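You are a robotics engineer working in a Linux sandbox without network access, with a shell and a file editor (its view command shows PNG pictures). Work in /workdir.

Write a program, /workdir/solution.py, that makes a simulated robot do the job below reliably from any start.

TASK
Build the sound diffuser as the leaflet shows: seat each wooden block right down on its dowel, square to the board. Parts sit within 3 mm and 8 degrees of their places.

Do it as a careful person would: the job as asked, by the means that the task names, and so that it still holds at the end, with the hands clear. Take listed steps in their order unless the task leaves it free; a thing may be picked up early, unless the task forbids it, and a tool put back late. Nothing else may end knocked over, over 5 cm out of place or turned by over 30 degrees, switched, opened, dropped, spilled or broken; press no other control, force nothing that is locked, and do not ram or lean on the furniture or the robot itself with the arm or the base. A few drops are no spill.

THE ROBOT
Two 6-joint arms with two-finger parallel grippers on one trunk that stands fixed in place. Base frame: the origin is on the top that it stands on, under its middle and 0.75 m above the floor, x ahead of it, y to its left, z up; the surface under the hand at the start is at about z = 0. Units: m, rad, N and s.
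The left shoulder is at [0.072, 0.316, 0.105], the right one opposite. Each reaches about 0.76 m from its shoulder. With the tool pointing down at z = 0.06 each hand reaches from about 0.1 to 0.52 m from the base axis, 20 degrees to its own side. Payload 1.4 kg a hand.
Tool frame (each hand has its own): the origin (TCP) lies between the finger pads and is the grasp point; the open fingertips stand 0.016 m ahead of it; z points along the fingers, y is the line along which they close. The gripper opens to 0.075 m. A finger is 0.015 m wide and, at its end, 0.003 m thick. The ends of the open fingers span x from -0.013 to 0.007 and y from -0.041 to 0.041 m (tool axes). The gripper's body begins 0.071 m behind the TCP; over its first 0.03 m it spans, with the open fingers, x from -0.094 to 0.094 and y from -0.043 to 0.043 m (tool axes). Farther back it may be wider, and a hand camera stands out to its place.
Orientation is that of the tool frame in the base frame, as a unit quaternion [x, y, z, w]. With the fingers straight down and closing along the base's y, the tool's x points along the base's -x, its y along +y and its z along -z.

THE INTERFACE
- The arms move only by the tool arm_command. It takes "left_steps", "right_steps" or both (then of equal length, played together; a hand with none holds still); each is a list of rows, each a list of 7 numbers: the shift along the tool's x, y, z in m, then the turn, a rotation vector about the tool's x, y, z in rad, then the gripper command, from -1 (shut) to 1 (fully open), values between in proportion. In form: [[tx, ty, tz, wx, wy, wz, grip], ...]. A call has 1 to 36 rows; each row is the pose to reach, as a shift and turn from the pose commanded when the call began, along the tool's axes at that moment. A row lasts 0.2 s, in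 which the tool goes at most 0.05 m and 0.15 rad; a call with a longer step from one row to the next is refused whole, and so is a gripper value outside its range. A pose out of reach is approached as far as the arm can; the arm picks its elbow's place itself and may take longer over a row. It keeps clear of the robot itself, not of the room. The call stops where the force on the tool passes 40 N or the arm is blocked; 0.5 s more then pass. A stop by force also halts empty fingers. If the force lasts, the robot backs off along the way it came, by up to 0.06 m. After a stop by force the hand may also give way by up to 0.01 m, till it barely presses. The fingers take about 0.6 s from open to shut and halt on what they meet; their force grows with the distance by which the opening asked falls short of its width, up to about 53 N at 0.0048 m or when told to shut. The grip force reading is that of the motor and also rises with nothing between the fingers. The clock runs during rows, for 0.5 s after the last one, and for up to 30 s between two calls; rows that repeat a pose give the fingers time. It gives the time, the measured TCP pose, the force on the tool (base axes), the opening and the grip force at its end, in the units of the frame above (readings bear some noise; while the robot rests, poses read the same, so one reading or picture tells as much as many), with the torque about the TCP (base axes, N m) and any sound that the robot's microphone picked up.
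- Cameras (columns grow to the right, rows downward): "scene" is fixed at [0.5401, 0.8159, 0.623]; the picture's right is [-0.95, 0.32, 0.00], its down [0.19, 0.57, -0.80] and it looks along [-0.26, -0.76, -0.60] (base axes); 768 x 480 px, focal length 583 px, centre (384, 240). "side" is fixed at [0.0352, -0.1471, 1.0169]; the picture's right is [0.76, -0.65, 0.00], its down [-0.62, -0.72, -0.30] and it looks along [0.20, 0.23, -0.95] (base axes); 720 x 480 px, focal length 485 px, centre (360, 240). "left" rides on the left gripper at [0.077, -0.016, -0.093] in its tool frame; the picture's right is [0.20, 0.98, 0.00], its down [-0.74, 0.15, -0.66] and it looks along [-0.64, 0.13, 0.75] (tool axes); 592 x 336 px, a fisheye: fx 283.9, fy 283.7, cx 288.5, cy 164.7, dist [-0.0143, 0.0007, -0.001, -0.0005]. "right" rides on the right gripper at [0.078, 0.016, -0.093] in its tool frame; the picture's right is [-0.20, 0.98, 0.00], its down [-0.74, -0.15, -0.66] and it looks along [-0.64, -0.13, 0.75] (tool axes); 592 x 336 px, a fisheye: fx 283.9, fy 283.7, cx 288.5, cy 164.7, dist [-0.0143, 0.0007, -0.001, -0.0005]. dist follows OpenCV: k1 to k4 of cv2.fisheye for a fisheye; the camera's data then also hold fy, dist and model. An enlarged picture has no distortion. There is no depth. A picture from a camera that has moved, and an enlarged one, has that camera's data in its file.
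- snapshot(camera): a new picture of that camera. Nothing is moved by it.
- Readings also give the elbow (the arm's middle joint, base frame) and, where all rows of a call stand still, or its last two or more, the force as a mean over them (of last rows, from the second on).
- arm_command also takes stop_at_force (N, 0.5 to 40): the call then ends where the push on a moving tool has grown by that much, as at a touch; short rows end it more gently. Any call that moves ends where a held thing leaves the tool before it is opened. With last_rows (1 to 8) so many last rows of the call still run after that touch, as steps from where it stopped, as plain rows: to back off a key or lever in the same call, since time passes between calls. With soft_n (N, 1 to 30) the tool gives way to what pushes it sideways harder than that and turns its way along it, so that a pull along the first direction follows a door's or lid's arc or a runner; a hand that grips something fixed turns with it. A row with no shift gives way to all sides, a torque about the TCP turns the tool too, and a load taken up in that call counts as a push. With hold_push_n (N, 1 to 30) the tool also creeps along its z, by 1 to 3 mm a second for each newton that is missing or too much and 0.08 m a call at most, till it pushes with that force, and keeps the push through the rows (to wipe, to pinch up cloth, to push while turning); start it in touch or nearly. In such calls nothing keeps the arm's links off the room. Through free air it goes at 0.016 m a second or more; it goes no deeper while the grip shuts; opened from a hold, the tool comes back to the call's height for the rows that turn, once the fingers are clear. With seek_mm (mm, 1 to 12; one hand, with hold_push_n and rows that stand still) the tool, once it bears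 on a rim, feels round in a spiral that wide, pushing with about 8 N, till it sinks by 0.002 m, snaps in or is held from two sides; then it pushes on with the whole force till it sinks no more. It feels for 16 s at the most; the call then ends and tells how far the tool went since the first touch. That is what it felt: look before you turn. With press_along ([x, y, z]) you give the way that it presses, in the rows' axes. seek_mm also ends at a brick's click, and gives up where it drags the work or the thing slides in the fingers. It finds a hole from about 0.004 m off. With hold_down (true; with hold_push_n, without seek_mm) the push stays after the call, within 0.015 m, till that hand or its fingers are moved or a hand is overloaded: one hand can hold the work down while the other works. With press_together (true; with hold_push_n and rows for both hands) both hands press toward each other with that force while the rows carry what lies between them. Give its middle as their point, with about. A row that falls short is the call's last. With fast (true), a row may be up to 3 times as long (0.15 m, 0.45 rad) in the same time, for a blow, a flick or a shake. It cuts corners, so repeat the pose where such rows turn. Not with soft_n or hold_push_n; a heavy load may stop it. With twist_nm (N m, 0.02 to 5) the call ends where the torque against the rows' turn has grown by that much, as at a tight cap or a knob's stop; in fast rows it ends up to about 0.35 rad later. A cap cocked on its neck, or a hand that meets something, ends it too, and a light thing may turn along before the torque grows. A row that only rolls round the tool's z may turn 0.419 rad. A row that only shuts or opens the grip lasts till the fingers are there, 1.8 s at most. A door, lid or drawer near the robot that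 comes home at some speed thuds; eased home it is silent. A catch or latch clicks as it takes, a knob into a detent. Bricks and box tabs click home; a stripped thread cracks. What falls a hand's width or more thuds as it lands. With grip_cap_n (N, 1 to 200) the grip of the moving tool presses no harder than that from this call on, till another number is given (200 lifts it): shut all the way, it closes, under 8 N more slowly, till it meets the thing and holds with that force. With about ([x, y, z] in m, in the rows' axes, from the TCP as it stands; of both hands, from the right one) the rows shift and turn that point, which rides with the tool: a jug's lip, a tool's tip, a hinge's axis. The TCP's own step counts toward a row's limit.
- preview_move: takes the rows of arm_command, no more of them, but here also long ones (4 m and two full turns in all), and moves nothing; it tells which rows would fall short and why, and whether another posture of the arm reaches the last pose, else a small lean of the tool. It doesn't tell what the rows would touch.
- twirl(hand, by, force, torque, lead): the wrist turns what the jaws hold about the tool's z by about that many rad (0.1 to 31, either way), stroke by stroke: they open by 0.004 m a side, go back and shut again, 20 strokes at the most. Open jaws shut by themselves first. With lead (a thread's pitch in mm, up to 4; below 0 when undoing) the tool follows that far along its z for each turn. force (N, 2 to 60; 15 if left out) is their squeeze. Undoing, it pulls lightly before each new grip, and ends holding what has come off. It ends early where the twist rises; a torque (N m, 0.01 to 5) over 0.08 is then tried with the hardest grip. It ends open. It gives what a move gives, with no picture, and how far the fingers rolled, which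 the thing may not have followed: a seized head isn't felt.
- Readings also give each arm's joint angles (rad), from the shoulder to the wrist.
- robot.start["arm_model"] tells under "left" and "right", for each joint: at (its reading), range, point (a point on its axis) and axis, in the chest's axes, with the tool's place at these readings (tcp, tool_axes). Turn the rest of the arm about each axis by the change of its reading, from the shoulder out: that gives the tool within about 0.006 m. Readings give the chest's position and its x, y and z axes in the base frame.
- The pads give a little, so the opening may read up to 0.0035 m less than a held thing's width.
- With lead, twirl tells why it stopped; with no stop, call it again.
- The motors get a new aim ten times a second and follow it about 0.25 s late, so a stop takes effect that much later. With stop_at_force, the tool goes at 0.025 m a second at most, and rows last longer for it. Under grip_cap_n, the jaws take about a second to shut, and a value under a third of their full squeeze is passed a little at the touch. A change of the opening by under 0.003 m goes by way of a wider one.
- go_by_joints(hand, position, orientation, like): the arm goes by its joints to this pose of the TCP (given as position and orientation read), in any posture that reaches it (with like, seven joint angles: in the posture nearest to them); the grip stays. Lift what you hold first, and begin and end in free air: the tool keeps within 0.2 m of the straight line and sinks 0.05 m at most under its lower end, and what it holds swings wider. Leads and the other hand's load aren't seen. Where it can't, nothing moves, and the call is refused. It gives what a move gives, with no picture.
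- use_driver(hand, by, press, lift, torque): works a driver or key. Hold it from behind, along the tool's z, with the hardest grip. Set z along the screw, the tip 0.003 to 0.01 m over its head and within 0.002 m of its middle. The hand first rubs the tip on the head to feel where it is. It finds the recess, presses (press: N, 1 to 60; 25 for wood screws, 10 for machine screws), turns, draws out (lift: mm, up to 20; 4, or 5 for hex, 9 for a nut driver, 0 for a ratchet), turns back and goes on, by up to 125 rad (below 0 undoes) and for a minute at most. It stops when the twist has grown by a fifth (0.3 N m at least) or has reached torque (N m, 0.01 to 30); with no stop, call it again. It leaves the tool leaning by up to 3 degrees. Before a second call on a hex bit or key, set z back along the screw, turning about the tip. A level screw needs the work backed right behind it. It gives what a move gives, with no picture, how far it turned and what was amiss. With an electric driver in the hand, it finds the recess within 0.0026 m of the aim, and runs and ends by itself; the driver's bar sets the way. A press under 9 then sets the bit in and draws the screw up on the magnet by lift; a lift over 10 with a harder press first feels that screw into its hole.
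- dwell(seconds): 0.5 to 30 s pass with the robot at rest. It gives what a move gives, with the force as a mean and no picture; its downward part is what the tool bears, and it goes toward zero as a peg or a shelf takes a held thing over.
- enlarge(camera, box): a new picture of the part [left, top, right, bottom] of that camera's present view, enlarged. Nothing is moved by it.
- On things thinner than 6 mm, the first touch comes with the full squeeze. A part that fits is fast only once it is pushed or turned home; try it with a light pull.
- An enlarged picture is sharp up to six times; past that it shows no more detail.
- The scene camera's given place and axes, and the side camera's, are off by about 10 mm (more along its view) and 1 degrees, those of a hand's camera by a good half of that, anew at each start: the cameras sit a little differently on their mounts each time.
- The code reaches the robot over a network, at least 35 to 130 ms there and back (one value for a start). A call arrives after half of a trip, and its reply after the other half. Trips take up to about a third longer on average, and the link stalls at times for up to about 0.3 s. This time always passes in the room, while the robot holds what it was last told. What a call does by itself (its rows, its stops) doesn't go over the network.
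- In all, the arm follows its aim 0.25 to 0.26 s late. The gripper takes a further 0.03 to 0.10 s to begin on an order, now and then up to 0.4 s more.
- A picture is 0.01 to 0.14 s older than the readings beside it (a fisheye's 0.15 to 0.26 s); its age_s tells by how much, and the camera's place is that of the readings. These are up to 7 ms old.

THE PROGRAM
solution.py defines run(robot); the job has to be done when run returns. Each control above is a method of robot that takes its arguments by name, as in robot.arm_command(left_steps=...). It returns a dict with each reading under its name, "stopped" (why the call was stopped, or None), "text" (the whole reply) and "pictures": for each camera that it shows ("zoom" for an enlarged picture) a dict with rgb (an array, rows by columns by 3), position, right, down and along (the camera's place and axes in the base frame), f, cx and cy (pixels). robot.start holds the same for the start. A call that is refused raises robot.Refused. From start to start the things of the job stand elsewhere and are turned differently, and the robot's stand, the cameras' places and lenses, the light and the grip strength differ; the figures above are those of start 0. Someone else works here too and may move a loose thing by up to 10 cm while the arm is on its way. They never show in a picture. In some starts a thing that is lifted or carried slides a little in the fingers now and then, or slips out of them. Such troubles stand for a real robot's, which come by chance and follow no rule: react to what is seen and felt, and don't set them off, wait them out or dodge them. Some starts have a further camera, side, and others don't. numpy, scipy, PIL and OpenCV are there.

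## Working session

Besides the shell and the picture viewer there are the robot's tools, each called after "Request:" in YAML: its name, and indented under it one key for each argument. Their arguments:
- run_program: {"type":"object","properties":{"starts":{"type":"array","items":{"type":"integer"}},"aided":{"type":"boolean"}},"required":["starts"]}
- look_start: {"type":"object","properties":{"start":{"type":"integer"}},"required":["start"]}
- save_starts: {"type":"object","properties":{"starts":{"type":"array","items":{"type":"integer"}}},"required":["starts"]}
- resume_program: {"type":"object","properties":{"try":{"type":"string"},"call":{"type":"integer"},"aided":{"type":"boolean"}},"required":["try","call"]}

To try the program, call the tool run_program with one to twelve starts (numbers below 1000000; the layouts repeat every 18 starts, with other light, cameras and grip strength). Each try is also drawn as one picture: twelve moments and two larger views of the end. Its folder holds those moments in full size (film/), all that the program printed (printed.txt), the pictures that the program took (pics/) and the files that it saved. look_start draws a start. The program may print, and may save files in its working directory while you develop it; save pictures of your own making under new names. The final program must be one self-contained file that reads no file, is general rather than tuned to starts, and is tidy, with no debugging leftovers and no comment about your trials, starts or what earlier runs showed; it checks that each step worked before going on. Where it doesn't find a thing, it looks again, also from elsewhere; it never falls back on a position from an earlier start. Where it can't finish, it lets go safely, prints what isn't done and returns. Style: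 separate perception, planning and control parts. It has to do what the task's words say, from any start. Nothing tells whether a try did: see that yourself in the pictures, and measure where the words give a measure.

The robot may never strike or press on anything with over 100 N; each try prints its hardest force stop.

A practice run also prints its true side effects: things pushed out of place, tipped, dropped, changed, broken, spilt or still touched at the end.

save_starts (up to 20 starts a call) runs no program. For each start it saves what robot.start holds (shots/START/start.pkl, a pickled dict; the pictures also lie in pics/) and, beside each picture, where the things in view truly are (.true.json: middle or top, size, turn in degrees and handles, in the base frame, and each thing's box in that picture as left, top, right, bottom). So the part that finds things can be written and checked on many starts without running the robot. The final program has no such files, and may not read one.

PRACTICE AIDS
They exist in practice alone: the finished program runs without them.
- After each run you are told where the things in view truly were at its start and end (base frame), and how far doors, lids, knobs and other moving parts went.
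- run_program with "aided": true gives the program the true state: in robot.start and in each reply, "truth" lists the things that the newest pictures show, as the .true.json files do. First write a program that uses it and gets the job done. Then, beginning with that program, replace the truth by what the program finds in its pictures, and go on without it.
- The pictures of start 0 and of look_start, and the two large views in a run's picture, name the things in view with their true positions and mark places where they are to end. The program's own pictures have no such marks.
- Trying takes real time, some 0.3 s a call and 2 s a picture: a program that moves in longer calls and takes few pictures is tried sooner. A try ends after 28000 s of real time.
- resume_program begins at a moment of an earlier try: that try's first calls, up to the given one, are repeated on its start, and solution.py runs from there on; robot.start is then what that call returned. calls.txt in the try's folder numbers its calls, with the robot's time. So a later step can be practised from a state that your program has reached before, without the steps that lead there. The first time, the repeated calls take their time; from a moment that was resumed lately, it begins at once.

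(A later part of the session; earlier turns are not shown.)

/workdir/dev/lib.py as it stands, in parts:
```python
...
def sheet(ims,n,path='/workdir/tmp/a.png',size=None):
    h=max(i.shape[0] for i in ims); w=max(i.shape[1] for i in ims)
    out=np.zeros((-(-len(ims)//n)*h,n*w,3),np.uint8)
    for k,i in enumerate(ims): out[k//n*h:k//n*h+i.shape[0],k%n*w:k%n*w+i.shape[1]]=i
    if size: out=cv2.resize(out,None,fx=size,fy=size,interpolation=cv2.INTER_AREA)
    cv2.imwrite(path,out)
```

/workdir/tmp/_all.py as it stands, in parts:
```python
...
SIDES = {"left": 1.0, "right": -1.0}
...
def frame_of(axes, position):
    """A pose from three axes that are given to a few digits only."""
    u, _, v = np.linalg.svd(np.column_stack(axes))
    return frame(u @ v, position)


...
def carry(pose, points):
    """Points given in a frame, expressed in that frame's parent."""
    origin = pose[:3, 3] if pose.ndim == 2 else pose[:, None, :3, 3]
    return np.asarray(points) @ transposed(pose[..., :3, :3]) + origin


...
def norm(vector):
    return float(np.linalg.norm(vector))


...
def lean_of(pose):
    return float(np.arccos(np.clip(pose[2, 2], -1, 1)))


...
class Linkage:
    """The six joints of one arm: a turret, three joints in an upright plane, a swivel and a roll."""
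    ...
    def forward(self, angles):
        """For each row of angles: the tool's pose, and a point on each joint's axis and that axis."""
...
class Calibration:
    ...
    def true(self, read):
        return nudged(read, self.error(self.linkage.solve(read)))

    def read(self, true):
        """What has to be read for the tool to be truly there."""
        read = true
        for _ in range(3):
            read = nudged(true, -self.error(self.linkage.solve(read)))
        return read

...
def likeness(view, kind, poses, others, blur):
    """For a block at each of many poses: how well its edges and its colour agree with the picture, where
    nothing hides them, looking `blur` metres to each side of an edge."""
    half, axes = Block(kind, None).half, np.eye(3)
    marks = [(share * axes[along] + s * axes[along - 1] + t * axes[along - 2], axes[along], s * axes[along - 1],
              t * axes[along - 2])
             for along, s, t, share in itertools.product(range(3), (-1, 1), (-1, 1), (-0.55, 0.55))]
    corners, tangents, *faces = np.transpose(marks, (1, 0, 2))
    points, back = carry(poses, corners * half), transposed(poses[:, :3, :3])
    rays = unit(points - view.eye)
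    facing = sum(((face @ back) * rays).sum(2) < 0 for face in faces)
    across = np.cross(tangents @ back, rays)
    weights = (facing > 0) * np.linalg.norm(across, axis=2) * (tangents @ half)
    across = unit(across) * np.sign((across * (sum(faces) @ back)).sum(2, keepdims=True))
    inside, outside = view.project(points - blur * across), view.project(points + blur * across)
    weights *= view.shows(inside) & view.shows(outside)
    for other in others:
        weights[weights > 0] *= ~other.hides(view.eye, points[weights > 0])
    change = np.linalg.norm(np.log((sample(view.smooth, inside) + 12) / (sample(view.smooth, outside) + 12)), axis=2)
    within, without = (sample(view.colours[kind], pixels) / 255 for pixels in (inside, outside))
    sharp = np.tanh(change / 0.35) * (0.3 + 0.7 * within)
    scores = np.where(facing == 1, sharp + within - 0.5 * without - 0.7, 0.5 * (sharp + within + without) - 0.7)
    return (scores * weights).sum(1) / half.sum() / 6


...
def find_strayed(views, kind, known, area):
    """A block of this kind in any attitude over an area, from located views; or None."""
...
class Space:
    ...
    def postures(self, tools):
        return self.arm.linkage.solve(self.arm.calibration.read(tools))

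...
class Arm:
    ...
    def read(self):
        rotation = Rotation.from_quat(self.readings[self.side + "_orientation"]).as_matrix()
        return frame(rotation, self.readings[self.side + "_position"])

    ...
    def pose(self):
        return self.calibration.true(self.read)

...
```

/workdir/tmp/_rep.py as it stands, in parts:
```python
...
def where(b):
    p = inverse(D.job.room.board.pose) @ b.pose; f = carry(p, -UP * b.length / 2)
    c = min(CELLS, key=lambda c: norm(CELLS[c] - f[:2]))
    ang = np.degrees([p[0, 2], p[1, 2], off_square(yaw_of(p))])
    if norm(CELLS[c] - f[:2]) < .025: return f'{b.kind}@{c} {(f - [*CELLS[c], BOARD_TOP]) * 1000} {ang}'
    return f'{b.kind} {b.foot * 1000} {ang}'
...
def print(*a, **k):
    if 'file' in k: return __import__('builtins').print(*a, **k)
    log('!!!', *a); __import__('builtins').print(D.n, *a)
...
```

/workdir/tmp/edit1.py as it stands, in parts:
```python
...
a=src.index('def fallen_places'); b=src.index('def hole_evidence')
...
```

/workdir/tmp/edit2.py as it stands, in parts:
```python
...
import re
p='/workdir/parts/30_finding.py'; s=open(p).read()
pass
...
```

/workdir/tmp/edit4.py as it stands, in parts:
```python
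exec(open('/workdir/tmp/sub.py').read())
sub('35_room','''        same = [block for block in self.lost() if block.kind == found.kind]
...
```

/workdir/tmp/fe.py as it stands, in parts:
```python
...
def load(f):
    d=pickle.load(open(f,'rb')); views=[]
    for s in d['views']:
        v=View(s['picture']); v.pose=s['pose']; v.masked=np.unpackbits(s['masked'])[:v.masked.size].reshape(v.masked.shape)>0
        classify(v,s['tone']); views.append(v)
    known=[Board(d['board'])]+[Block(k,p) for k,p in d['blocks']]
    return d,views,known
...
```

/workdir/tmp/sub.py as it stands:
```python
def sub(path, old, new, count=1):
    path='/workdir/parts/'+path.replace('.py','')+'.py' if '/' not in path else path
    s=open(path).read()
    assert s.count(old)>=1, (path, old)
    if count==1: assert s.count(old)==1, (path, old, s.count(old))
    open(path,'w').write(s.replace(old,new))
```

```bash
cd /workdir; python3 - <<'E'
exec(open('/workdir/tmp/sub.py').read())
sub('30_finding','''    sharp = np.tanh(change / 0.35) * (0.3 + 0.7 * within)
    scores = np.where(facing == 1, sharp + within - 0.5 * without - 0.7, 0.5 * (sharp + within + without) - 0.7)
''','''    colour = np.where(facing == 1, within - 0.7 * without, 0.5 * (within + without))
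    scores = np.tanh(change / 0.16) + 0.35 * colour - 0.6
''')
E
cat > tmp/fe10.py <<'E'
exec(open('/workdir/tmp/fe.py').read())
CASES=pickle.load(open('/workdir/tmp/fall2.pkl','rb')); PART=int(sys.argv[1])
def right(pose,c):
    t=np.degrees(lean_of(pose))
    return any(norm(pose[:3,3]-p)<.007 and min(abs(t-tt),abs(180-t-tt))<7 for p,y,tt in c)
for f,kind,c,found,area,n in CASES[PART::2]:
    d,views,known=load(f); b=find_strayed(views,kind,known,area)
    there=any(area[0]<p[0]<area[1] and area[2]<p[1]<area[3] for p,_,_ in c)
    verdict=lambda pose: 'none' if pose is None else 'right' if right(pose,c) else 'near' if any(norm(pose[:3,3]-p)<.04 for p,_,_ in c) else 'FAR'
    print(kind,'there' if there else 'absent','was',verdict(found),'now',verdict(b and b.pose),'#',f,b and b.pose[:3,3],flush=True)
E
python3 -c "exec(open('/workdir/dev/lib.py').read())"; export OMP_NUM_THREADS=1 OPENBLAS_NUM_THREADS=1; (python3 tmp/fe10.py 0 > tmp/o0.txt 2>&1 &) ; timeout 570 python3 tmp/fe10.py 1 > tmp/o1.txt 2>&1; cat tmp/o0.txt tmp/o1.txt | cut -d'#' -f1 | sort | uniq -c;  cat tmp/o0.txt tmp/o1.txt | grep -v "now right"; pgrep -f fe10
```

```text
      1 long absent was near now near 
     21 long there was right now right 
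      4 longest there was right now right 
      7 medium there was right now right 
      6 short absent was none now none 
      3 short there was FAR now right 
      1 short there was near now right 
     22 short there was none now right 
     30 short there was right now right 
long absent was near now near # runs/025_start48/fallen658.pkl [0.178 0.09  0.02 ]
short absent was none now none # runs/026_start31/fallen438.pkl None
short absent was none now none # runs/026_start31/fallen524.pkl None
short absent was none now none # runs/026_start31/fallen597.pkl None
short absent was none now none # runs/026_start31/fallen422.pkl None
short absent was none now none # runs/026_start31/fallen542.pkl None
short absent was none now none # runs/026_start31/fallen583.pkl None
28416
```

```bash
cd /workdir; grep -n "TAKE\|!!!\|SEATED" runs/026_start31/log.txt | sed 's/np.float64//g' | cut -c1-160 | tail -14; ls -d runs/*start13 runs/*start31 runs/*start49; for r in $(ls -d runs/*start13 runs/*start31 runs/*start49 | sort | tail -4 | grep -v 026); do echo == $r; grep "TAKE.*short\|!!!" $r/log.txt | cut -c1-150 | head -20; done; cat tmp/self4.py | head -60
```

```text
457:[1055 2200s] === TAKE right short [138.7   8.9  -0. ] [  0.   -0.  -30.7] tilt 18  to (1, 1) strain 0.1 heading 91
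488:[1100 2284s] !!! the short block does not go onto its dowel
495:[1112 2300s] === TAKE left short [140.2  70.4   0. ] [-0.  -0.  -2.2] tilt 10  to (2, 2) strain 0.2 heading 1
522:[1153 2364s] !!! the short block does not go onto its dowel
529:[1164 2378s] === TAKE left short [ 60.9 135.    0. ] [-0.  -0.   0.9] tilt 20  to (2, 2) strain 4.2 heading -179
532:[1170 2387s] !!! the left hand did not get to the short block: out of reach
533:[1171 2389s] === TAKE left short [139.5  -8.4   0. ] [ 0.  0. 29.] tilt 18  to (3, 0) strain 0.1 heading -89
546:[1192 2417s] --- SEATED short@(3, 0) [-0.1  0.1  0. ] [-0.   0.1  0.5]
547:[1192 2417s] === TAKE right short [ 61.1 135.2   0. ] [-0.  -0.   0.7] tilt 0  to (2, 2) strain 6.0 heading 91
560:[1220 2468s] --- SEATED short@(2, 2) [ 0.1 -0.1  0.4] [-0.  -0.   0.1]
569:[1246 2518s] === TAKE left short@(2, 1) [0.3 0.9 0.2] [-0.4 -0.6 -0.6] tilt 8 FALLEN z [-0.01, -0.01, 1.0] goal z [0.0, 0.0, 1.0] to [140. -50.] strain 1.6 
579:[1267 2568s] === TAKE left short [139.3 -49.4   0. ] [-0.  -0.  29.7] tilt 0  to (1, 1) strain 2.2 heading 1
592:[1288 2594s] --- SEATED short@(1, 1) [ 0.  -0.  -0.1] [-0.   0.   0.2]
595:[1296 2609s] !!! All thirteen blocks are seated.
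runs/014_start31
runs/015_start13
runs/016_start49
runs/026_start31
== runs/014_start31
[55 109s] === TAKE left short [ 61.5 135.7  -0. ] [ 0. -0.  1.] tilt 26  to (1, 1) strain 1.1 heading 1
[63 156s] !!! the left hand did not get to the short block: out of reach
[64 158s] === TAKE left short [  74.5 -171.2    0. ] [  0.   0. -20.] tilt 26  to (1, 1) strain 1.3 heading 1
[92 200s] === TAKE left short [ 60.2 135.5   0. ] [-0.  -0.   1.1] tilt 0  to (2, 2) strain 2.0 heading -89
[98 208s] !!! the left hand did not get to the short block: out of reach
[99 210s] === TAKE right short [155.7 105.5  -0. ] [  0.  -0. -31.] tilt 18  to (2, 2) strain 0.1 heading 1
[125 255s] === TAKE right short [ 61.9 135.8   0. ] [-0.  0.  1.] tilt 10  to (3, 0) strain 2.6 heading 91
[129 261s] !!! the right hand did not get to the short block: out of reach
[131 263s] === TAKE left short [ 60.2 135.7  -0. ] [-0.  -0.   0.4] tilt 18  to (3, 0) strain 3.9 heading -89
[142 291s] !!! the left hand did not get to the short block: out of reach
[143 292s] === TAKE right short [ 60.8 135.6   0. ] [-0.  -0.   0.9] tilt 10  to (3, 0) strain 4.4 heading -179
[161 332s] !!! injected drop
[170 351s] === TAKE left short [480.8 157.   -0. ] [-0.  -0.   0.9] tilt 18  to (3, 0) strain 6.1 heading -89
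[192 413s] === TAKE right short [135.6 142.2  -0. ] [ 0.  -0.  17.2] tilt 18  to (3, 0) strain 0.1 heading 91
[224 502s] === TAKE right short [136.9 220.1   0. ] [ 0.  -0.   8.1] tilt 41  to (3, 0) strain 1.3 heading 1
[246 544s] === TAKE left short [140.9 199.5  20. ] [-12.5  55.9  12.6] tilt 112 FALLEN z [-0.23, 0.97, -0.0] goal z [-0.0, -1.0, 0.0] to [180. 170.] s
[272 600s] === TAKE left short [181.1 176.3  20. ] [ -1.4 -57.3  -1.4] tilt 90 FALLEN z [-0.01, -1.0, -0.0] goal z [-0.87, 0.5, 0.0] to [180. 410.] st
[295 652s] === TAKE left short [166.4 417.3  20. ] [ 49.1 -29.5 -31. ] tilt 90 FALLEN z [0.87, -0.5, -0.0] goal z [0.5, 0.87, 0.0] to [140. 130.] stra
[316 691s] === TAKE left short [132.  117.1  20. ] [ 29.5  49.1 -31. ] tilt 45 FALLEN z [0.5, 0.87, -0.0] goal z [0.0, 0.0, 1.0] to [180. 230.] strain
[340 737s] === TAKE right short [178.1 229.2   0. ] [-0.   0.  -0.9] tilt 26  to (3, 0) strain 0.6 heading 1
== runs/015_start13
== runs/016_start49
[55 114s] === TAKE right short [  84.6 -182.     0. ] [ -0.    0.  -20.3] tilt 10  to (1, 1) strain 4.9 heading 2
[61 159s] !!! the right hand did not get to the short block: out of reach
[62 160s] === TAKE right short [162.2  95.4   0. ] [ -0.   -0.  -31.1] tilt 18  to (1, 1) strain 0.1 heading 2
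[93 209s] === TAKE left short [ 67.5 125.7   0. ] [ 0.  -0.   0.8] tilt 18  to (3, 0) strain 1.9 heading -88
[104 237s] !!! the left hand did not get to the short block: out of reach
[105 239s] === TAKE right short [ 68.2 124.8   0. ] [ 0.  -0.   0.9] tilt 10  to (3, 0) strain 2.4 heading 2
[113 266s] !!! the right arm was stopped on its way: out of reach
[113 266s] === TAKE left short [ 68.2 124.8   0. ] [ 0.  -0.   0.9] tilt 10  to (3, 0) strain 2.4 heading -88
[123 290s] !!! the left hand did not get to the short block: out of reach
[124 292s] === TAKE left short [ 68.5 125.4   0. ] [-0.  -0.   0.7] tilt 20  to (3, 0) strain 4.4 heading 2
[130 300s] !!! the left hand did not get to the short block: out of reach
[131 302s] === TAKE left short [ 67.2 126.1   0. ] [ 0.  -0.   0.7] tilt 26  to (2, 2) strain 4.7 heading -88
[137 317s] !!! the left hand did not get to the short block: out of reach
[137 317s] === TAKE right short [ 67.8 125.7   0. ] [-0.   0.   0.9] tilt 0  to (2, 2) strain 5.5 heading 92
[167 376s] === TAKE left short [  85.1 -181.8    0. ] [  0.   -0.  -19.9] tilt 10  to (3, 0) strain 7.2 heading -88
[174 388s] !!! there is no free way for the left arm
[174 388s] === TAKE right short [  85.1 -181.8    0. ] [  0.   -0.  -19.9] tilt 10  to (3, 0) strain 7.2 heading 2
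[179 401s] !!! the right hand did not get to the short block: out of reach
[180 402s] === TAKE left short [  84.7 -181.2    0. ] [ -0.    0.  -20.3] tilt 26  to (3, 0) strain 7.2 heading 2
[475 909s] !!! All thirteen blocks are seated.
import sys,re; sys.path.insert(0,'/workdir/dev')
from lib import *
from scipy.optimize import minimize
s,out=pickle.load(open('runs/011_start23/probe.pkl','rb'))
Ls={side:Linkage(s['arm_model'][side],frame_of(s['chest axes'],s['chest position'])) for side in SIDES}
Tb,mb,Qb,Tg,mg,Qg=pickle.load(open('tmp/self3.pkl','rb'))
def prep(T,m,Q):
    keep=np.hypot(T[:,0,3],T[:,1,3])>.22; T,m,Q=T[keep],m[keep],Q[keep]
    P=np.zeros((len(T),len(gripper_balls(.058,1)),3)); J=np.zeros((len(T),6,3))
    for sd,sg in SIDES.items():
        k=m==sg; P[k]=carry(T[k],gripper_balls(.058,sg)[:,:3]); J[k]=Ls[sd].forward(Q[k])[1]
    return T,m,Q,P,J
b=prep(Tb,mb,Qb); g=prep(Tg,mg,Qg); R=gripper_balls(.058,1)[:,3]
print(len(b[0]),len(g[0]))
# smallest gap of any allowed posture, and typical gap of the blocked ones, by height band of the ball
for name,sl in (('fingers',slice(0,-23)),('body',slice(-23,-3)),('camera',slice(-3,-2)),('motor',slice(-2,None))):
    row=[]
    for z0,z1 in ((0,.04),(.04,.08),(.08,.12),(.12,.16),(.16,.2),(.2,.25)):
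        def f(d):
            P=d[3][:,sl]; r=np.hypot(P[...,0]-.06,P[...,1]*d[1][:,None]-.3)-R[sl]
            return np.where((P[...,2]>z0)&(P[...,2]<=z1),r,1).min(1)
        row.append('%3.0f/%3.0f'%(1000*f(g).min(),1000*np.percentile(f(b),10)))
    print(name,row)
def ug(d):
    T,m,Q,P,J=d; a,c=J[:,1,None],J[:,2,None]; u=np.clip(((P-a)*(c-a)).sum(2)/((c-a)**2).sum(2),0,1)
    return np.linalg.norm(P-a-u[...,None]*(c-a),axis=2)-R
U=ug(b); print('bad upper gap pct',np.percentile(U.min(1),[5,25,50,75,90,97,100])); print('good',np.percentile(ug(g).min(1),[0,.2,1,5]))
B=gripper_balls(.058,1)
for i in np.argsort(-U.min(1))[:60:4]:
    k=U[i].argmin(); print(int(b[1][i]),b[2][i].round(2),U[i].min().round(3),B[k,:3],b[3][i,:,2].min().round(3),b[0][i,:3,3])grep: runs/015_start13/log.txt: No such file or directory
```

```bash
cd /workdir; cat > tmp/leant.py <<'E'
import pickle,glob,re
for f in sorted(glob.glob('/workdir/runs/02[0-9]*/rec.pkl')):
    try: start,rec=pickle.load(open(f,'rb'))
    except Exception as e: print(f,e); continue
    for i,(n,k,r) in enumerate(rec):
        for l in r.get('text','').split('\n'):
            if 'leant' in l or 'would meet' in l and n=='arm_command': print(f[14:-8],i+1,l[:170])
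    del start,rec
E
timeout 500 python3 tmp/leant.py
```

```text
022_start46 630 the right forearm leant on something, up to 6 N
022_start46 632 the right forearm leant on something, up to 7 N
022_start46 635 the right forearm leant on something, up to 5 N
022_start68 91 right hand out of reach, approached as far as the arm can: row 3 (row 3: the arm would meet the other arm; short by 0.01 m and 0.0 rad)
022_start68 171 left hand out of reach, approached as far as the arm can: row 1 (row 1: the arm would meet the robot's body; short by 0.009 m and 0.0 rad)
023_start52 523 right hand out of reach, approached as far as the arm can: row 1 (row 1: the arm would meet the robot's body; short by 0.004 m and 0.017 rad)
023_start52 524 right hand out of reach, approached as far as the arm can: row 2 (row 2: the arm would meet the robot's body; short by 0.006 m and 0.0 rad)
023_start52 525 right hand out of reach, approached as far as the arm can: row 1 (row 1: the arm would meet the robot's body; short by 0.005 m and 0.0 rad)
023_start52 607 the right forearm leant on something, up to 10 N
023_start52 681 right hand out of reach, approached as far as the arm can: row 1 (row 1: the arm would meet the robot's body; short by 0.005 m and 0.035 rad)
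023_start52 682 right hand out of reach, approached as far as the arm can: row 1 (row 1: the arm would meet the robot's body; short by 0.005 m and 0.0 rad)
023_start52 683 right hand out of reach, approached as far as the arm can: row 1 (row 1: the arm would meet the robot's body; short by 0.005 m and 0.0 rad)
023_start52 684 right hand out of reach, approached as far as the arm can: row 1 (row 1: the arm would meet the robot's body; short by 0.004 m and 0.0 rad)
023_start52 716 the right forearm leant on something, up to 11 N
023_start52 718 the right forearm leant on something, up to 37 N
023_start52 719 the right forearm leant on something, up to 39 N
023_start52 720 the right forearm leant on something, up to 9 N
023_start57 126 right hand out of reach, approached as far as the arm can: row 3 (row 3: the arm would meet the other arm; short by 0.004 m and 0.0 rad)
023_start57 353 the left forearm leant on something, up to 6 N
023_start57 355 the left forearm leant on something, up to 9 N
023_start57 357 the left forearm leant on something, up to 9 N
026_start31 63 left hand out of reach, approached as far as the arm can: row 1 (row 1: the arm would meet the robot's body; short by 0.008 m and 0.0 rad)
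026_start31 76 right hand out of reach, approached as far as the arm can: row 16 (row 16: the arm would meet the other arm; short by 0.003 m and 0.0 rad)
026_start31 76 the right forearm leant on something, up to 10 N
026_start31 77 left hand out of reach, approached as far as the arm can: row 2 (row 2: the arm would meet the other arm; short by 0.014 m and 0.0 rad)
026_start31 77 the left upper arm leant on something, up to 12 N
026_start31 78 right hand out of reach, approached as far as the arm can: row 1 (row 1: the arm would meet the other arm; short by 0.012 m and 0.0 rad)
026_start31 78 the left upper arm leant on something, up to 11 N
026_start31 80 the left upper arm leant on something, up to 11 N
026_start31 88 left hand out of reach, approached as far as the arm can: row 3 (row 3: the arm would meet the robot's body; short by 0.003 m and 0.0 rad)
026_start31 711 left hand out of reach, approached as far as the arm can: row 2 (row 2: the arm would meet the robot's body; short by 0.005 m and 0.0 rad)
026_start31 1170 left hand out of reach, approached as far as the arm can: row 3 (row 3: the arm would meet the robot's body; short by 0.008 m and 0.0 rad)
026_start35 218 right hand out of reach, approached as far as the arm can: row 3 (row 3: the arm would meet the other arm; short by 0.009 m and 0.0 rad)
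026_start35 218 the right forearm leant on something, up to 7 N
026_start35 220 the right forearm leant on something, up to 7 N
026_start35 298 the right forearm leant on something, up to 5 N
026_start35 300 the right forearm leant on something, up to 4 N
```

```bash
cd /workdir; cat tmp/o0.txt tmp/o1.txt | cut -d'#' -f1 | sort | uniq -c; cat > tmp/leant2.py <<'E'
import pickle,glob,re,numpy as np
out=[]
for f in sorted(glob.glob('/workdir/runs/*/rec.pkl')):
    try: start,rec=pickle.load(open(f,'rb'))
    except Exception as e: print(f,e); continue
    rows=[]
    for i,(n,k,r) in enumerate(rec):
        if n!='arm_command' or 'left_joint angles' not in r: continue
        ls=[l for l in r.get('text','').split('\n') if 'leant' in l or 'would meet' in l]
        rows.append((i+1,'left' if 'left_steps' in k else 'right',r['left_joint angles'],r['right_joint angles'],r['left_grip_width'],r['right_grip_width'],ls))
    out.append((f[14:-8],{k:start[k] for k in ('arm_model','chest axes','chest position')},rows)); del start,rec
pickle.dump(out,open('/workdir/tmp/postures.pkl','wb'))
print(len(out),sum(len(r) for _,_,r in out))
E
timeout 550 python3 tmp/leant2.py
```

```text
      1 long absent was near now near 
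     21 long there was right now right 
      4 longest there was right now right 
      7 medium there was right now right 
      6 short absent was none now none 
      3 short there was FAR now right 
      2 short there was near now right 
     23 short there was none now right 
     30 short there was right now right 
44 18382
```

```bash
cd /workdir; cat > tmp/leant3.py <<'E'
exec(open('/workdir/dev/lib.py').read())
R=pickle.load(open('tmp/postures.pkl','rb'))
def chain(L,q):
    T,J,A=L.forward(np.array(q)[:,L.MOVING]); 
    wrist=carry(T,L.wrist); return T,J,A,wrist
def segd(a,b,c,d):
    s=np.linspace(0,1,15)[:,None]; P=a[:,None]+s*(b-a)[:,None]; Q=c[:,None]+s*(d-c)[:,None]
    return np.linalg.norm(P[:,:,None]-Q[:,None],axis=3).min((1,2))
ALL=[]
for run,s,rows in R:
    if not rows: continue
    Ls={side:Linkage(s['arm_model'][side],frame_of(s['chest axes'],s['chest position'])) for side in SIDES}
    C={'left':chain(Ls['left'],[r[2] for r in rows]),'right':chain(Ls['right'],[r[3] for r in rows])}
    S={}
    for side,(T,J,A,W) in C.items():
        S[side]={'tur':(J[:,0]*[1,1,0],J[:,1]),'up':(J[:,1],J[:,2]),'fore':(J[:,2],J[:,3]),'wr':(J[:,3],W),'hand':(W,carry(T,np.array([0,0,-.07])))}
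    D={(a,b):segd(*S['left'][a],*S['right'][b]) for a in S['left'] for b in S['right']}
    mast={(side,a):segd(*S[side][a],np.zeros((len(rows),3)),np.tile([0,0,.9],(len(rows),1))) for side in SIDES for a in ('up','fore','wr','hand')}
    for i,r in enumerate(rows):
        k=min(D,key=lambda k:D[k][i]); m=min(mast,key=lambda k:mast[k][i]); lean=[l for l in r[6] if 'leant' in l]
        ALL.append((D[k][i],k,mast[m][i],m,bool(lean),run,r[0]))
        if lean:
            side='left' if 'left' in lean[0] else 'right'; T,J,A,W=C[side]
            print(run,r[0],lean[0][4:].replace(' leant on something, up to',''),'| arms',k,'%.3f'%D[k][i],'| mast',m,'%.3f'%mast[m][i],'| q',np.array(r[2 if side=='left' else 3])[[0,1,3,4,5,6]].round(2).tolist(),'elbow',J[i,2],'wrist',J[i,3],W[i])
pickle.dump(ALL,open('tmp/all_d.pkl','wb'))
print('closest arms, no lean'); [print('%.3f'%a[0],a[1],a[5:]) for a in sorted(ALL) if not a[4] and a[0]<.165]
print('closest mast, no lean'); [print('%.3f'%a[2],a[3],a[5:]) for a in sorted([a for a in ALL if not a[4]],key=lambda a:a[2])[:12]]
E
python3 tmp/leant3.py | cut -c1-260 | head -120
```

```text
Traceback (most recent call last):
  File "/workdir/tmp/leant3.py", line 17, in <module>
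    D={(a,b):segd(*S['left'][a],*S['right'][b]) for a in S['left'] for b in S['right']}
             ~~~~^^^^^^^^^^^^^^^^^^^^^^^^^^^^^^
  File "/workdir/tmp/leant3.py", line 7, in segd
    s=np.linspace(0,1,15)[:,None]; P=a[:,None]+s*(b-a)[:,None]; Q=c[:,None]+s*(d-c)[:,None]
                                                                            ~^~~~~~~~~~~~~~
ValueError: operands could not be broadcast together with shapes (15,1) (537,1,537,3) 
```

```bash
cd /workdir; sed -i 's/J\[:,0\]\*\[1,1,0\]/J[:,0]*np.array([1,1,0])/; s/carry(T,np.array(\[0,0,-.07\]))/T[:,:3,3]-.07*T[:,:3,2]/; s/wrist=carry(T,L.wrist)/wrist=T[:,:3,3]+T[:,:3,:3]@L.wrist/' tmp/leant3.py; python3 tmp/leant3.py | cut -c1-260 | head -130
```

```text
014_start31 127 right forearm 10 N | arms ('up', 'fore') 0.120 | mast ('right', 'fore') 0.077 | q [1.52, 0.69, 1.05, 1.43, 1.75, 1.47] elbow [ 0.07  -0.113  0.309] wrist [0.084 0.139 0.327] [0.084 0.137 0.253]
014_start31 129 right forearm 14 N | arms ('up', 'fore') 0.120 | mast ('right', 'fore') 0.077 | q [1.52, 0.69, 1.06, 1.41, 1.75, 1.47] elbow [ 0.07  -0.113  0.309] wrist [0.084 0.139 0.325] [0.085 0.138 0.251]
014_start31 130 left upper arm 13 N | arms ('up', 'fore') 0.119 | mast ('right', 'fore') 0.076 | q [-0.9, -0.51, 1.72, 1.33, 1.57, 0.01] elbow [-0.008  0.215  0.335] wrist [0.122 0.377 0.477] [0.148 0.41  0.416]
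014_start31 131 left upper arm 12 N | arms ('up', 'fore') 0.120 | mast ('right', 'fore') 0.077 | q [-0.9, -0.51, 1.72, 1.33, 1.57, 0.01] elbow [-0.008  0.215  0.335] wrist [0.122 0.377 0.477] [0.148 0.41  0.416]
014_start31 133 left upper arm 12 N | arms ('up', 'up') 0.516 | mast ('left', 'up') 0.215 | q [-0.9, -0.51, 1.72, 1.33, 1.57, 0.01] elbow [-0.008  0.214  0.335] wrist [0.122 0.378 0.477] [0.148 0.41  0.416]
016_start49 113 right forearm 9 N | arms ('up', 'wr') 0.118 | mast ('right', 'fore') 0.078 | q [1.51, 0.72, 0.99, 1.46, 1.74, 1.46] elbow [ 0.072 -0.106  0.303] wrist [0.087 0.145 0.328] [0.086 0.142 0.254]
016_start49 115 right forearm 9 N | arms ('up', 'up') 0.515 | mast ('left', 'up') 0.214 | q [0.26, 0.06, 1.41, 1.36, 1.66, 0.7] elbow [ 0.094 -0.291  0.369] wrist [ 0.324 -0.23   0.452] [ 0.346 -0.224  0.382]
016_start49 187 left forearm 15 N | arms ('wr', 'up') 0.157 | mast ('left', 'fore') 0.082 | q [1.5, 0.4, 1.52, 0.79, 1.4, -0.32] elbow [0.069 0.177 0.348] wrist [ 0.087 -0.073  0.32 ] [ 0.09  -0.104  0.252]
022_start46 630 right forearm 6 N | arms ('up', 'up') 0.550 | mast ('left', 'up') 0.213 | q [0.16, 0.93, 1.08, 1.23, 0.75, 1.95] elbow [ 0.289 -0.263  0.262] wrist [ 0.533 -0.224  0.21 ] [ 0.525 -0.225  0.137]
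022_start46 632 right forearm 7 N | arms ('up', 'up') 0.544 | mast ('left', 'up') 0.213 | q [0.2, 0.92, 1.18, 1.09, 0.75, 2.03] elbow [ 0.285 -0.254  0.265] wrist [ 0.522 -0.206  0.194] [ 0.519 -0.207  0.12 ]
022_start46 635 right forearm 5 N | arms ('up', 'up') 0.544 | mast ('left', 'up') 0.213 | q [0.21, 0.94, 1.15, 1.12, 0.74, 2.03] elbow [ 0.287 -0.252  0.262] wrist [ 0.525 -0.202  0.193] [ 0.521 -0.203  0.119]
023_start52 607 right forearm 10 N | arms ('up', 'up') 0.562 | mast ('left', 'up') 0.214 | q [-0.28, 0.41, 2.09, 1.36, 0.92, 0.53] elbow [ 0.18  -0.335  0.347] wrist [ 0.367 -0.389  0.187] [ 0.321 -0.375  0.131]
023_start52 716 right forearm 11 N | arms ('up', 'up') 0.562 | mast ('left', 'up') 0.214 | q [-0.28, 0.42, 2.09, 1.35, 0.91, 0.54] elbow [ 0.181 -0.334  0.347] wrist [ 0.368 -0.387  0.186] [ 0.322 -0.374  0.13 ]
023_start52 718 right forearm 37 N | arms ('up', 'up') 0.562 | mast ('left', 'up') 0.214 | q [-0.27, 0.42, 2.09, 1.37, 0.91, 0.54] elbow [ 0.183 -0.334  0.346] wrist [ 0.369 -0.386  0.184] [ 0.322 -0.373  0.129]
023_start52 719 right forearm 39 N | arms ('up', 'up') 0.562 | mast ('left', 'up') 0.214 | q [-0.27, 0.43, 2.09, 1.38, 0.92, 0.54] elbow [ 0.185 -0.335  0.345] wrist [ 0.37  -0.386  0.181] [ 0.321 -0.373  0.127]
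023_start52 720 right forearm 9 N | arms ('up', 'up') 0.559 | mast ('left', 'up') 0.214 | q [-0.27, 0.38, 2.06, 1.44, 0.92, 0.54] elbow [ 0.173 -0.332  0.35 ] wrist [ 0.37  -0.387  0.202] [ 0.322 -0.374  0.147]
023_start57 353 left forearm 6 N | arms ('up', 'up') 0.553 | mast ('right', 'up') 0.219 | q [-0.56, 0.12, 2.48, 1.07, 0.95, 0.8] elbow [0.104 0.328 0.367] wrist [0.255 0.422 0.188] [0.223 0.402 0.124]
023_start57 355 left forearm 9 N | arms ('up', 'up') 0.553 | mast ('right', 'up') 0.219 | q [-0.56, 0.12, 2.48, 1.07, 0.95, 0.81] elbow [0.104 0.327 0.367] wrist [0.254 0.422 0.188] [0.222 0.402 0.124]
023_start57 357 left forearm 9 N | arms ('up', 'up') 0.543 | mast ('right', 'up') 0.219 | q [-0.56, 0.05, 2.44, 1.19, 0.95, 0.81] elbow [0.088 0.317 0.369] wrist [0.255 0.423 0.212] [0.223 0.403 0.148]
026_start31 76 right forearm 10 N | arms ('up', 'wr') 0.119 | mast ('right', 'fore') 0.078 | q [1.51, 0.7, 1.03, 1.43, 1.74, 1.47] elbow [ 0.071 -0.11   0.307] wrist [0.086 0.141 0.325] [0.086 0.14  0.251]
026_start31 77 left upper arm 12 N | arms ('up', 'fore') 0.119 | mast ('right', 'fore') 0.078 | q [-0.91, -0.51, 1.7, 1.35, 1.57, -0.01] elbow [-0.007  0.214  0.335] wrist [0.119 0.375 0.483] [0.145 0.408 0.422]
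026_start31 78 left upper arm 11 N | arms ('up', 'fore') 0.119 | mast ('right', 'fore') 0.078 | q [-0.91, -0.51, 1.7, 1.35, 1.57, -0.01] elbow [-0.007  0.214  0.335] wrist [0.119 0.375 0.483] [0.145 0.408 0.422]
026_start31 80 left upper arm 11 N | arms ('up', 'up') 0.515 | mast ('left', 'up') 0.214 | q [-0.91, -0.51, 1.7, 1.35, 1.57, -0.01] elbow [-0.007  0.214  0.335] wrist [0.119 0.375 0.483] [0.144 0.408 0.422]
026_start35 218 right forearm 7 N | arms ('up', 'wr') 0.119 | mast ('right', 'fore') 0.079 | q [1.51, 0.7, 1.12, 1.27, 2.41, 1.46] elbow [ 0.071 -0.11   0.307] wrist [0.086 0.142 0.303] [0.086 0.146 0.229]
026_start35 220 right forearm 7 N | arms ('up', 'hand') 0.406 | mast ('left', 'up') 0.214 | q [0.8, -0.02, 1.44, 1.09, 1.57, -0.01] elbow [ 0.069 -0.29   0.369] wrist [ 0.231 -0.122  0.466] [ 0.261 -0.091  0.407]
026_start35 298 right forearm 5 N | arms ('up', 'wr') 0.119 | mast ('right', 'fore') 0.081 | q [1.51, 0.71, 1.12, 1.26, 2.37, 1.46] elbow [ 0.072 -0.109  0.305] wrist [0.088 0.143 0.302] [0.088 0.148 0.228]
026_start35 300 right forearm 4 N | arms ('fore', 'wr') 0.393 | mast ('left', 'up') 0.215 | q [0.84, 0.36, 1.31, 1.25, 2.14, 1.05] elbow [ 0.135 -0.216  0.352] wrist [ 0.3   -0.029  0.388] [ 0.311 -0.017  0.316]
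closest arms, no lean
0.128 ('fore', 'up') ('013_start30', 231)
0.132 ('up', 'wr') ('026_start35', 216)
0.137 ('fore', 'up') ('025_start48', 549)
0.137 ('tur', 'hand') ('016_start47', 66)
0.137 ('tur', 'hand') ('016_start47', 63)
0.137 ('tur', 'hand') ('016_start47', 68)
0.137 ('tur', 'hand') ('016_start47', 65)
0.138 ('tur', 'hand') ('014_start32', 89)
0.138 ('up', 'hand') ('016_start49', 144)
0.138 ('tur', 'hand') ('016_start50', 95)
0.138 ('tur', 'hand') ('022_start68', 91)
0.139 ('up', 'fore') ('026_start35', 296)
0.139 ('tur', 'hand') ('023_start57', 126)
0.139 ('tur', 'hand') ('016_start39', 117)
0.140 ('tur', 'hand') ('013_start32', 89)
0.140 ('wr', 'up') ('025_start48', 424)
0.141 ('up', 'wr') ('025_start42', 142)
0.141 ('hand', 'up') ('022_start68', 537)
0.141 ('up', 'fore') ('026_start31', 1200)
0.141 ('up', 'fore') ('016_start49', 146)
0.141 ('up', 'fore') ('016_start49', 148)
0.142 ('up', 'fore') ('016_start49', 150)
0.142 ('up', 'fore') ('026_start31', 1202)
0.142 ('up', 'fore') ('016_start49', 151)
0.142 ('wr', 'up') ('026_start40', 114)
0.142 ('up', 'wr') ('016_start49', 153)
0.142 ('up', 'fore') ('026_start31', 1204)
0.142 ('up', 'fore') ('026_start31', 1205)
0.142 ('hand', 'up') ('022_start68', 536)
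0.142 ('hand', 'up') ('022_start68', 532)
0.143 ('up', 'hand') ('026_start31', 1198)
0.143 ('hand', 'up') ('022_start68', 535)
0.143 ('up', 'wr') ('026_start31', 1207)
0.144 ('up', 'hand') ('022_start68', 89)
0.145 ('wr', 'up') ('016_start49', 195)
0.145 ('hand', 'up') ('014_start32', 125)
0.145 ('hand', 'up') ('022_start68', 534)
0.146 ('hand', 'up') ('013_start32', 127)
0.146 ('up', 'hand') ('016_start50', 93)
0.146 ('up', 'hand') ('013_start32', 87)
0.147 ('wr', 'up') ('026_start31', 282)
0.147 ('up', 'hand') ('014_start32', 87)
0.147 ('wr', 'up') ('014_start31', 75)
0.148 ('fore', 'up') ('026_start33', 111)
0.148 ('fore', 'up') ('013_start30', 229)
0.148 ('wr', 'up') ('016_start49', 191)
0.149 ('wr', 'up') ('016_start49', 193)
0.149 ('up', 'wr') ('026_start35', 211)
0.149 ('fore', 'up') ('026_start33', 106)
0.150 ('wr', 'up') ('013_start30', 104)
0.151 ('hand', 'up') ('022_start68', 538)
0.152 ('wr', 'up') ('014_start31', 73)
0.152 ('wr', 'up') ('014_start31', 71)
0.152 ('up', 'hand') ('014_start32', 90)
0.152 ('fore', 'up') ('026_start33', 109)
0.152 ('fore', 'up') ('026_start33', 107)
0.152 ('hand', 'up') ('016_start50', 66)
0.152 ('fore', 'up') ('026_start33', 108)
0.152 ('up', 'wr') ('026_start35', 215)
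0.152 ('hand', 'up') ('014_start32', 123)
0.152 ('up', 'wr') ('026_start35', 209)
0.152 ('up', 'hand') ('013_start32', 90)
0.152 ('wr', 'up') ('026_start31', 280)
0.152 ('wr', 'up') ('026_start31', 278)
0.152 ('fore', 'up') ('026_start33', 110)
0.153 ('up', 'hand') ('022_start68', 92)
0.153 ('wr', 'up') ('016_start49', 189)
0.153 ('hand', 'up') ('022_start68', 66)
0.153 ('up', 'hand') ('016_start50', 96)
0.153 ('up', 'wr') ('026_start35', 212)
0.153 ('up', 'hand') ('014_start32', 85)
0.153 ('up', 'wr') ('026_start35', 213)
0.153 ('up', 'wr') ('026_start35', 214)
0.153 ('hand', 'up') ('013_start32', 125)
0.154 ('fore', 'up') ('026_start33', 104)
0.154 ('up', 'hand') ('016_start50', 91)
0.154 ('up', 'wr') ('025_start52', 149)
0.154 ('up', 'hand') ('014_start31', 150)
0.155 ('tur', 'hand') ('023_start57', 124)
0.155 ('hand', 'up') ('013_start32', 128)
0.155 ('hand', 'up') ('014_start32', 126)
0.155 ('hand', 'tur') ('016_start50', 64)
0.155 ('hand', 'tur') ('022_start68', 64)
0.155 ('hand', 'up') ('016_start50', 62)
0.155 ('up', 'wr') ('025_start42', 144)
0.156 ('hand', 'tur') ('022_start68', 62)
0.156 ('up', 'hand') ('014_start31', 158)
0.156 ('wr', 'up') ('014_start31', 69)
0.156 ('up', 'hand') ('022_start68', 87)
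0.157 ('tur', 'hand') ('016_start47', 61)
0.157 ('tur', 'hand') ('016_start39', 115)
0.157 ('up', 'hand') ('013_start32', 85)
0.157 ('wr', 'up') ('013_start30', 106)
0.157 ('wr', 'up') ('026_start31', 276)
0.157 ('wr', 'up') ('026_start40', 112)
0.157 ('up', 'wr') ('026_start35', 292)
0.157 ('up', 'wr') ('026_start35', 290)
0.158 ('up', 'hand') ('014_start31', 152)
0.158 ('up', 'wr') ('026_start35', 295)
0.158 ('fore', 'up') ('025_start48', 547)
0.158 ('up', 'wr') ('026_start35', 293)
0.159 ('up', 'wr') ('026_start35', 294)
```

```bash
cd /workdir; cat > tmp/leant4.py <<'E'
exec(open('/workdir/dev/lib.py').read())
R=pickle.load(open('tmp/postures.pkl','rb'))
rowsout=[]
for run,s,rows in R:
    if not rows: continue
    for side in SIDES:
        L=Linkage(s['arm_model'][side],frame_of(s['chest axes'],s['chest position']))
        mine=[r for r in rows if r[1]==side]
        if not mine: continue
        q=np.array([r[2 if side=='left' else 3] for r in mine])[:,L.MOVING]; T,J,A=L.forward(q); W=T[:,:3,3]+T[:,:3,:3]@L.wrist
        cam=T[:,:3,3]+T[:,:3,:3]@np.array([.089,-.017*SIDES[side],-.112])
        u=np.clip(((cam-J[:,2])*(J[:,3]-J[:,2])).sum(1)/((J[:,3]-J[:,2])**2).sum(1),0,1)
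        d=np.linalg.norm(cam-J[:,2]-u[:,None]*(J[:,3]-J[:,2]),axis=1)
        low=W+A[:,4]*0
        for i,r in enumerate(mine): rowsout.append((run,r[0],side,any('leant' in l for l in r[6]),d[i],W[i],J[i,3],q[i],T[i]))
print('cam-forearm', np.percentile([r[4] for r in rowsout],[0,.1,1,10])); print('wrist z',np.percentile([r[5][2] for r in rowsout],[0,.1,1,5,10]))
for r in rowsout:
    if r[3] and r[0][:3] in('022','023'): print(r[0],r[1],r[2],'cam-forearm %.3f'%r[4],'wrist',r[5],'j4',r[6],'tcp',r[8][:3,3],'z',r[8][:3,2],'x',r[8][:3,0])
print('lowest wrists')
for r in sorted(rowsout,key=lambda r:r[5][2])[:200:10]: print(r[0],r[1],r[3],r[5],r[7].round(2))
E
python3 tmp/leant4.py | cut -c1-260; grep -n "TAKE\|!!!" runs/023_start52/log.txt | awk -F'[][ ]' '$2>560 && $2<730' | cut -c1-220; ls runs/023_start52 runs/023_start52/dbg | tr '\n' ' ' | cut -c1-100; ls runs/023_start52/dbg | grep "^[67]" | tr '\n' ' '
```

```text
cam-forearm [0.088 0.104 0.111 0.132]
wrist z [0.1   0.107 0.12  0.171 0.199]
022_start46 630 right cam-forearm 0.138 wrist [ 0.525 -0.225  0.137] j4 [ 0.533 -0.224  0.21 ] tcp [ 0.509 -0.076  0.053] z [-0.187  0.713 -0.676] x [0.336 0.693 0.638]
022_start46 632 right cam-forearm 0.141 wrist [ 0.519 -0.207  0.12 ] j4 [ 0.522 -0.206  0.194] tcp [ 0.504 -0.058  0.035] z [-0.178  0.711 -0.68 ] x [0.344 0.692 0.634]
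022_start46 635 right cam-forearm 0.140 wrist [ 0.521 -0.203  0.119] j4 [ 0.525 -0.202  0.193] tcp [ 0.504 -0.054  0.035] z [-0.191  0.711 -0.677] x [0.341 0.694 0.633]
023_start52 607 right cam-forearm 0.117 wrist [ 0.321 -0.375  0.131] j4 [ 0.367 -0.389  0.187] tcp [ 0.25  -0.232  0.066] z [-0.338  0.724 -0.601] x [-0.323  0.511  0.797]
023_start52 716 right cam-forearm 0.117 wrist [ 0.322 -0.374  0.13 ] j4 [ 0.368 -0.387  0.186] tcp [ 0.253 -0.23   0.066] z [-0.33   0.732 -0.596] x [-0.313  0.511  0.801]
023_start52 718 right cam-forearm 0.117 wrist [ 0.322 -0.373  0.129] j4 [ 0.369 -0.386  0.184] tcp [ 0.251 -0.229  0.067] z [-0.346  0.731 -0.587] x [-0.302  0.506  0.808]
023_start52 719 right cam-forearm 0.116 wrist [ 0.321 -0.373  0.127] j4 [ 0.37  -0.386  0.181] tcp [ 0.249 -0.229  0.067] z [-0.359  0.732 -0.579] x [-0.286  0.504  0.815]
023_start52 720 right cam-forearm 0.113 wrist [ 0.322 -0.374  0.147] j4 [ 0.37  -0.387  0.202] tcp [ 0.251 -0.23   0.086] z [-0.35   0.731 -0.586] x [-0.295  0.507  0.81 ]
023_start57 353 left cam-forearm 0.140 wrist [0.223 0.402 0.124] j4 [0.255 0.422 0.188] tcp [0.216 0.253 0.039] z [-0.038 -0.712 -0.701] x [-0.013 -0.701  0.713]
023_start57 355 left cam-forearm 0.140 wrist [0.222 0.402 0.124] j4 [0.254 0.422 0.188] tcp [0.216 0.253 0.039] z [-0.034 -0.713 -0.7  ] x [-0.01  -0.701  0.713]
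023_start57 357 left cam-forearm 0.136 wrist [0.223 0.403 0.148] j4 [0.255 0.423 0.212] tcp [0.216 0.253 0.063] z [-0.037 -0.713 -0.7  ] x [-0.01  -0.701  0.714]
lowest wrists
014_start31 524 False [0.174 0.414 0.1  ] [-0.78  0.08  2.65  0.86  0.6   1.13]
023_start52 538 False [ 0.285 -0.237  0.106] [ 0.27  0.4   2.27  1.27  2.11 -0.52]
023_start52 341 False [ 0.185 -0.496  0.107] [-1.    0.4   2.27  1.32  1.06  0.37]
023_start52 599 False [ 0.28  -0.373  0.108] [-0.32  0.38  2.28  1.24  0.95  0.49]
023_start52 447 False [ 0.266 -0.299  0.108] [ 0.01  0.25  2.43  1.08  2.26 -0.8 ]
023_start52 340 False [ 0.187 -0.495  0.108] [-1.    0.4   2.27  1.31  1.06  0.38]
023_start52 669 False [ 0.176 -0.271  0.109] [ 0.24 -0.17  2.82  0.84  2.4  -1.16]
023_start52 579 False [ 0.177 -0.271  0.109] [ 0.24 -0.17  2.81  0.84  2.4  -1.17]
023_start52 317 False [ 0.187 -0.456  0.11 ] [-0.89  0.28  2.42  1.21  0.98  0.47]
023_start52 634 False [ 0.096 -0.47   0.11 ] [-1.36  0.19  2.54  1.16  0.94  0.51]
023_start52 396 False [ 0.094 -0.548  0.111] [-1.43  0.42  2.2   1.3   0.99  0.45]
023_start52 560 False [ 0.107 -0.093  0.111] [ 1.35  0.31  2.37  1.23  2.07 -0.53]
023_start52 589 False [ 0.03  -0.481  0.112] [-1.74  0.18  2.51  1.09  0.84  0.66]
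023_start52 728 False [ 0.009 -0.538  0.113] [-1.78  0.36  2.25  1.19  0.87  0.62]
025_start45 424 False [ 0.25  -0.28   0.115] [0.1  0.17 2.48 1.08 0.61 0.82]
013_start24 459 False [ 0.348 -0.348  0.116] [-0.17  0.4   2.11  0.95  0.52  1.23]
022_start46 522 False [ 0.357 -0.277  0.118] [0.08 0.31 2.22 0.52 0.81 1.84]
022_start68 716 False [ 0.224 -0.24   0.119] [ 0.35 -0.01  2.61  0.82  0.52  1.22]
022_start46 634 False [ 0.521 -0.204  0.12 ] [0.21 0.93 1.15 1.12 0.74 2.03]
022_start48 275 False [0.279 0.33  0.12 ] [-0.14  0.25  2.35  1.14  0.98  0.71]
362:[571 1148s] !!! the medium block did not get down to the table
371:[581 1173s] !!! the medium block did not get down to the table
379:[591 1199s] !!! the medium block did not get down to the table
388:[603 1219s] !!! the medium block did not get down to the table
392:[607 1224s] !!! the right arm was stopped on its way: stopped in row 4 (right hand): the arm was blocked (forearm on something outside); the commanded pose is now the measured one
397:[614 1232s] !!! the medium block did not get down to the table
405:[625 1259s] !!! the medium block did not get down to the table
415:[636 1288s] !!! the medium block did not get down to the table
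423:[644 1301s] !!! the medium block did not get down to the table
433:[655 1329s] !!! the medium block did not get down to the table
440:[661 1331s] !!! there is no free way for the right arm
449:[671 1357s] !!! the medium block did not get down to the table
458:[683 1385s] !!! the medium block did not get down to the table
467:[695 1416s] !!! the medium block did not get down to the table
477:[706 1442s] !!! the medium block did not get down to the table
484:[712 1444s] !!! there is no free way for the right arm
491:[719 1458s] !!! the medium block did not get down to the table
499:[728 1473s] !!! the medium block did not get down to the table
runs/023_start52: calls.txt dbg fallen074.pkl fallen168.pkl fallen290.pkl film film.png loads.pkl lo
605.jpg 609.jpg 612.jpg 616.jpg 622.jpg 627.jpg 633.jpg 638.jpg 641.jpg 646.jpg 652.jpg 657.jpg 663.jpg 668.jpg 673.jpg 680.jpg 685.jpg 691.jpg 697.jpg 703.jpg 708.jpg 714.jpg 717.jpg 721.jpg 725.jpg 730.jpg 732.jpg 734.jpg 736.jpg 738.jpg 740.jpg 742.jpg 744.jpg 746.jpg 748.jpg 750.jpg 752.jpg 754.jpg 756.jpg 758.jpg 760.jpg 762.jpg 764.jpg 766.jpg 768.jpg 770.jpg 772.jpg 774.jpg 776.jpg 778.jpg 780.jpg 782.jpg 784.jpg 786.jpg 788.jpg 790.jpg 792.jpg 794.jpg 796.jpg 798.jpg 
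```

```bash
cd /workdir; python3 - <<'E'
import json,numpy as np,glob
for lay,p in ((16,(.32,-.374)),(3,(.223,.402)),(10,(.52,-.21))):
    seen={}
    for f in glob.glob(f'shots/{lay}/pics/*.true.json'):
        for t in json.load(open(f))['things']:
            c=t.get('centre') or t.get('top')
            if c and np.hypot(c[0]-p[0],c[1]-p[1])<.2: seen[t['name'],tuple(c)]=t.get('size')
    print(lay,p,seen)
E
python3 -c "
exec(open('/workdir/dev/lib.py').read())
s=pickle.load(open('tmp/postures.pkl','rb'))[0][1]; L=Linkage(s['arm_model']['left'],frame_of(s['chest axes'],s['chest position'])); print(L.wrist,L.links,L.base,L.shoulder,L.limits)
ims=[cv2.imread(f'shots/{i}/pics/000_side.png') if os.path.exists(f'shots/{i}/pics/000_side.png') else cv2.imread(f'shots/{i}/pics/000_scene.png') for i in (16,3,10,13)]
sheet(ims,2)"
```

```text
16 (0.32, -0.374) {('short wooden block', (0.252, -0.205, 0.015)): [0.04, 0.04, 0.03], ('body sleeve', (0.45, -0.295, 0.032)): [0.051, 0.051, 0.064], ('head grille', (0.41, -0.385, 0.035)): [0.051, 0.051, 0.069], ('trim ring', (0.31, -0.295, 0.005)): [0.051, 0.051, 0.009]}
3 (0.223, 0.402) {('short wooden block', (0.163, 0.278, 0.015)): [0.04, 0.04, 0.03], ('medium wooden block', (0.294, 0.433, 0.028)): [0.04, 0.04, 0.055], ('long wooden block', (0.327, 0.277, 0.04)): [0.04, 0.04, 0.08]}
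10 (0.52, -0.21) {('medium wooden block', (0.354, -0.219, 0.028)): [0.04, 0.04, 0.055], ('long wooden block', (0.345, -0.154, 0.04)): [0.04, 0.04, 0.08], ('longest wooden block', (0.441, -0.094, 0.053)): [0.04, 0.04, 0.105], ('body sleeve', (0.45, -0.295, 0.032)): [0.051, 0.051, 0.064]}
[-0.044  0.    -0.166] [0.264 0.252 0.074] [0.06 0.3 ] [0.02  0.105] [[-2.583  3.019]
 [-1.536  2.059]
 [ 0.035  3.054]
 [-1.536  1.536]
 [ 0.035  3.107]
 [-2.059  2.059]]
```

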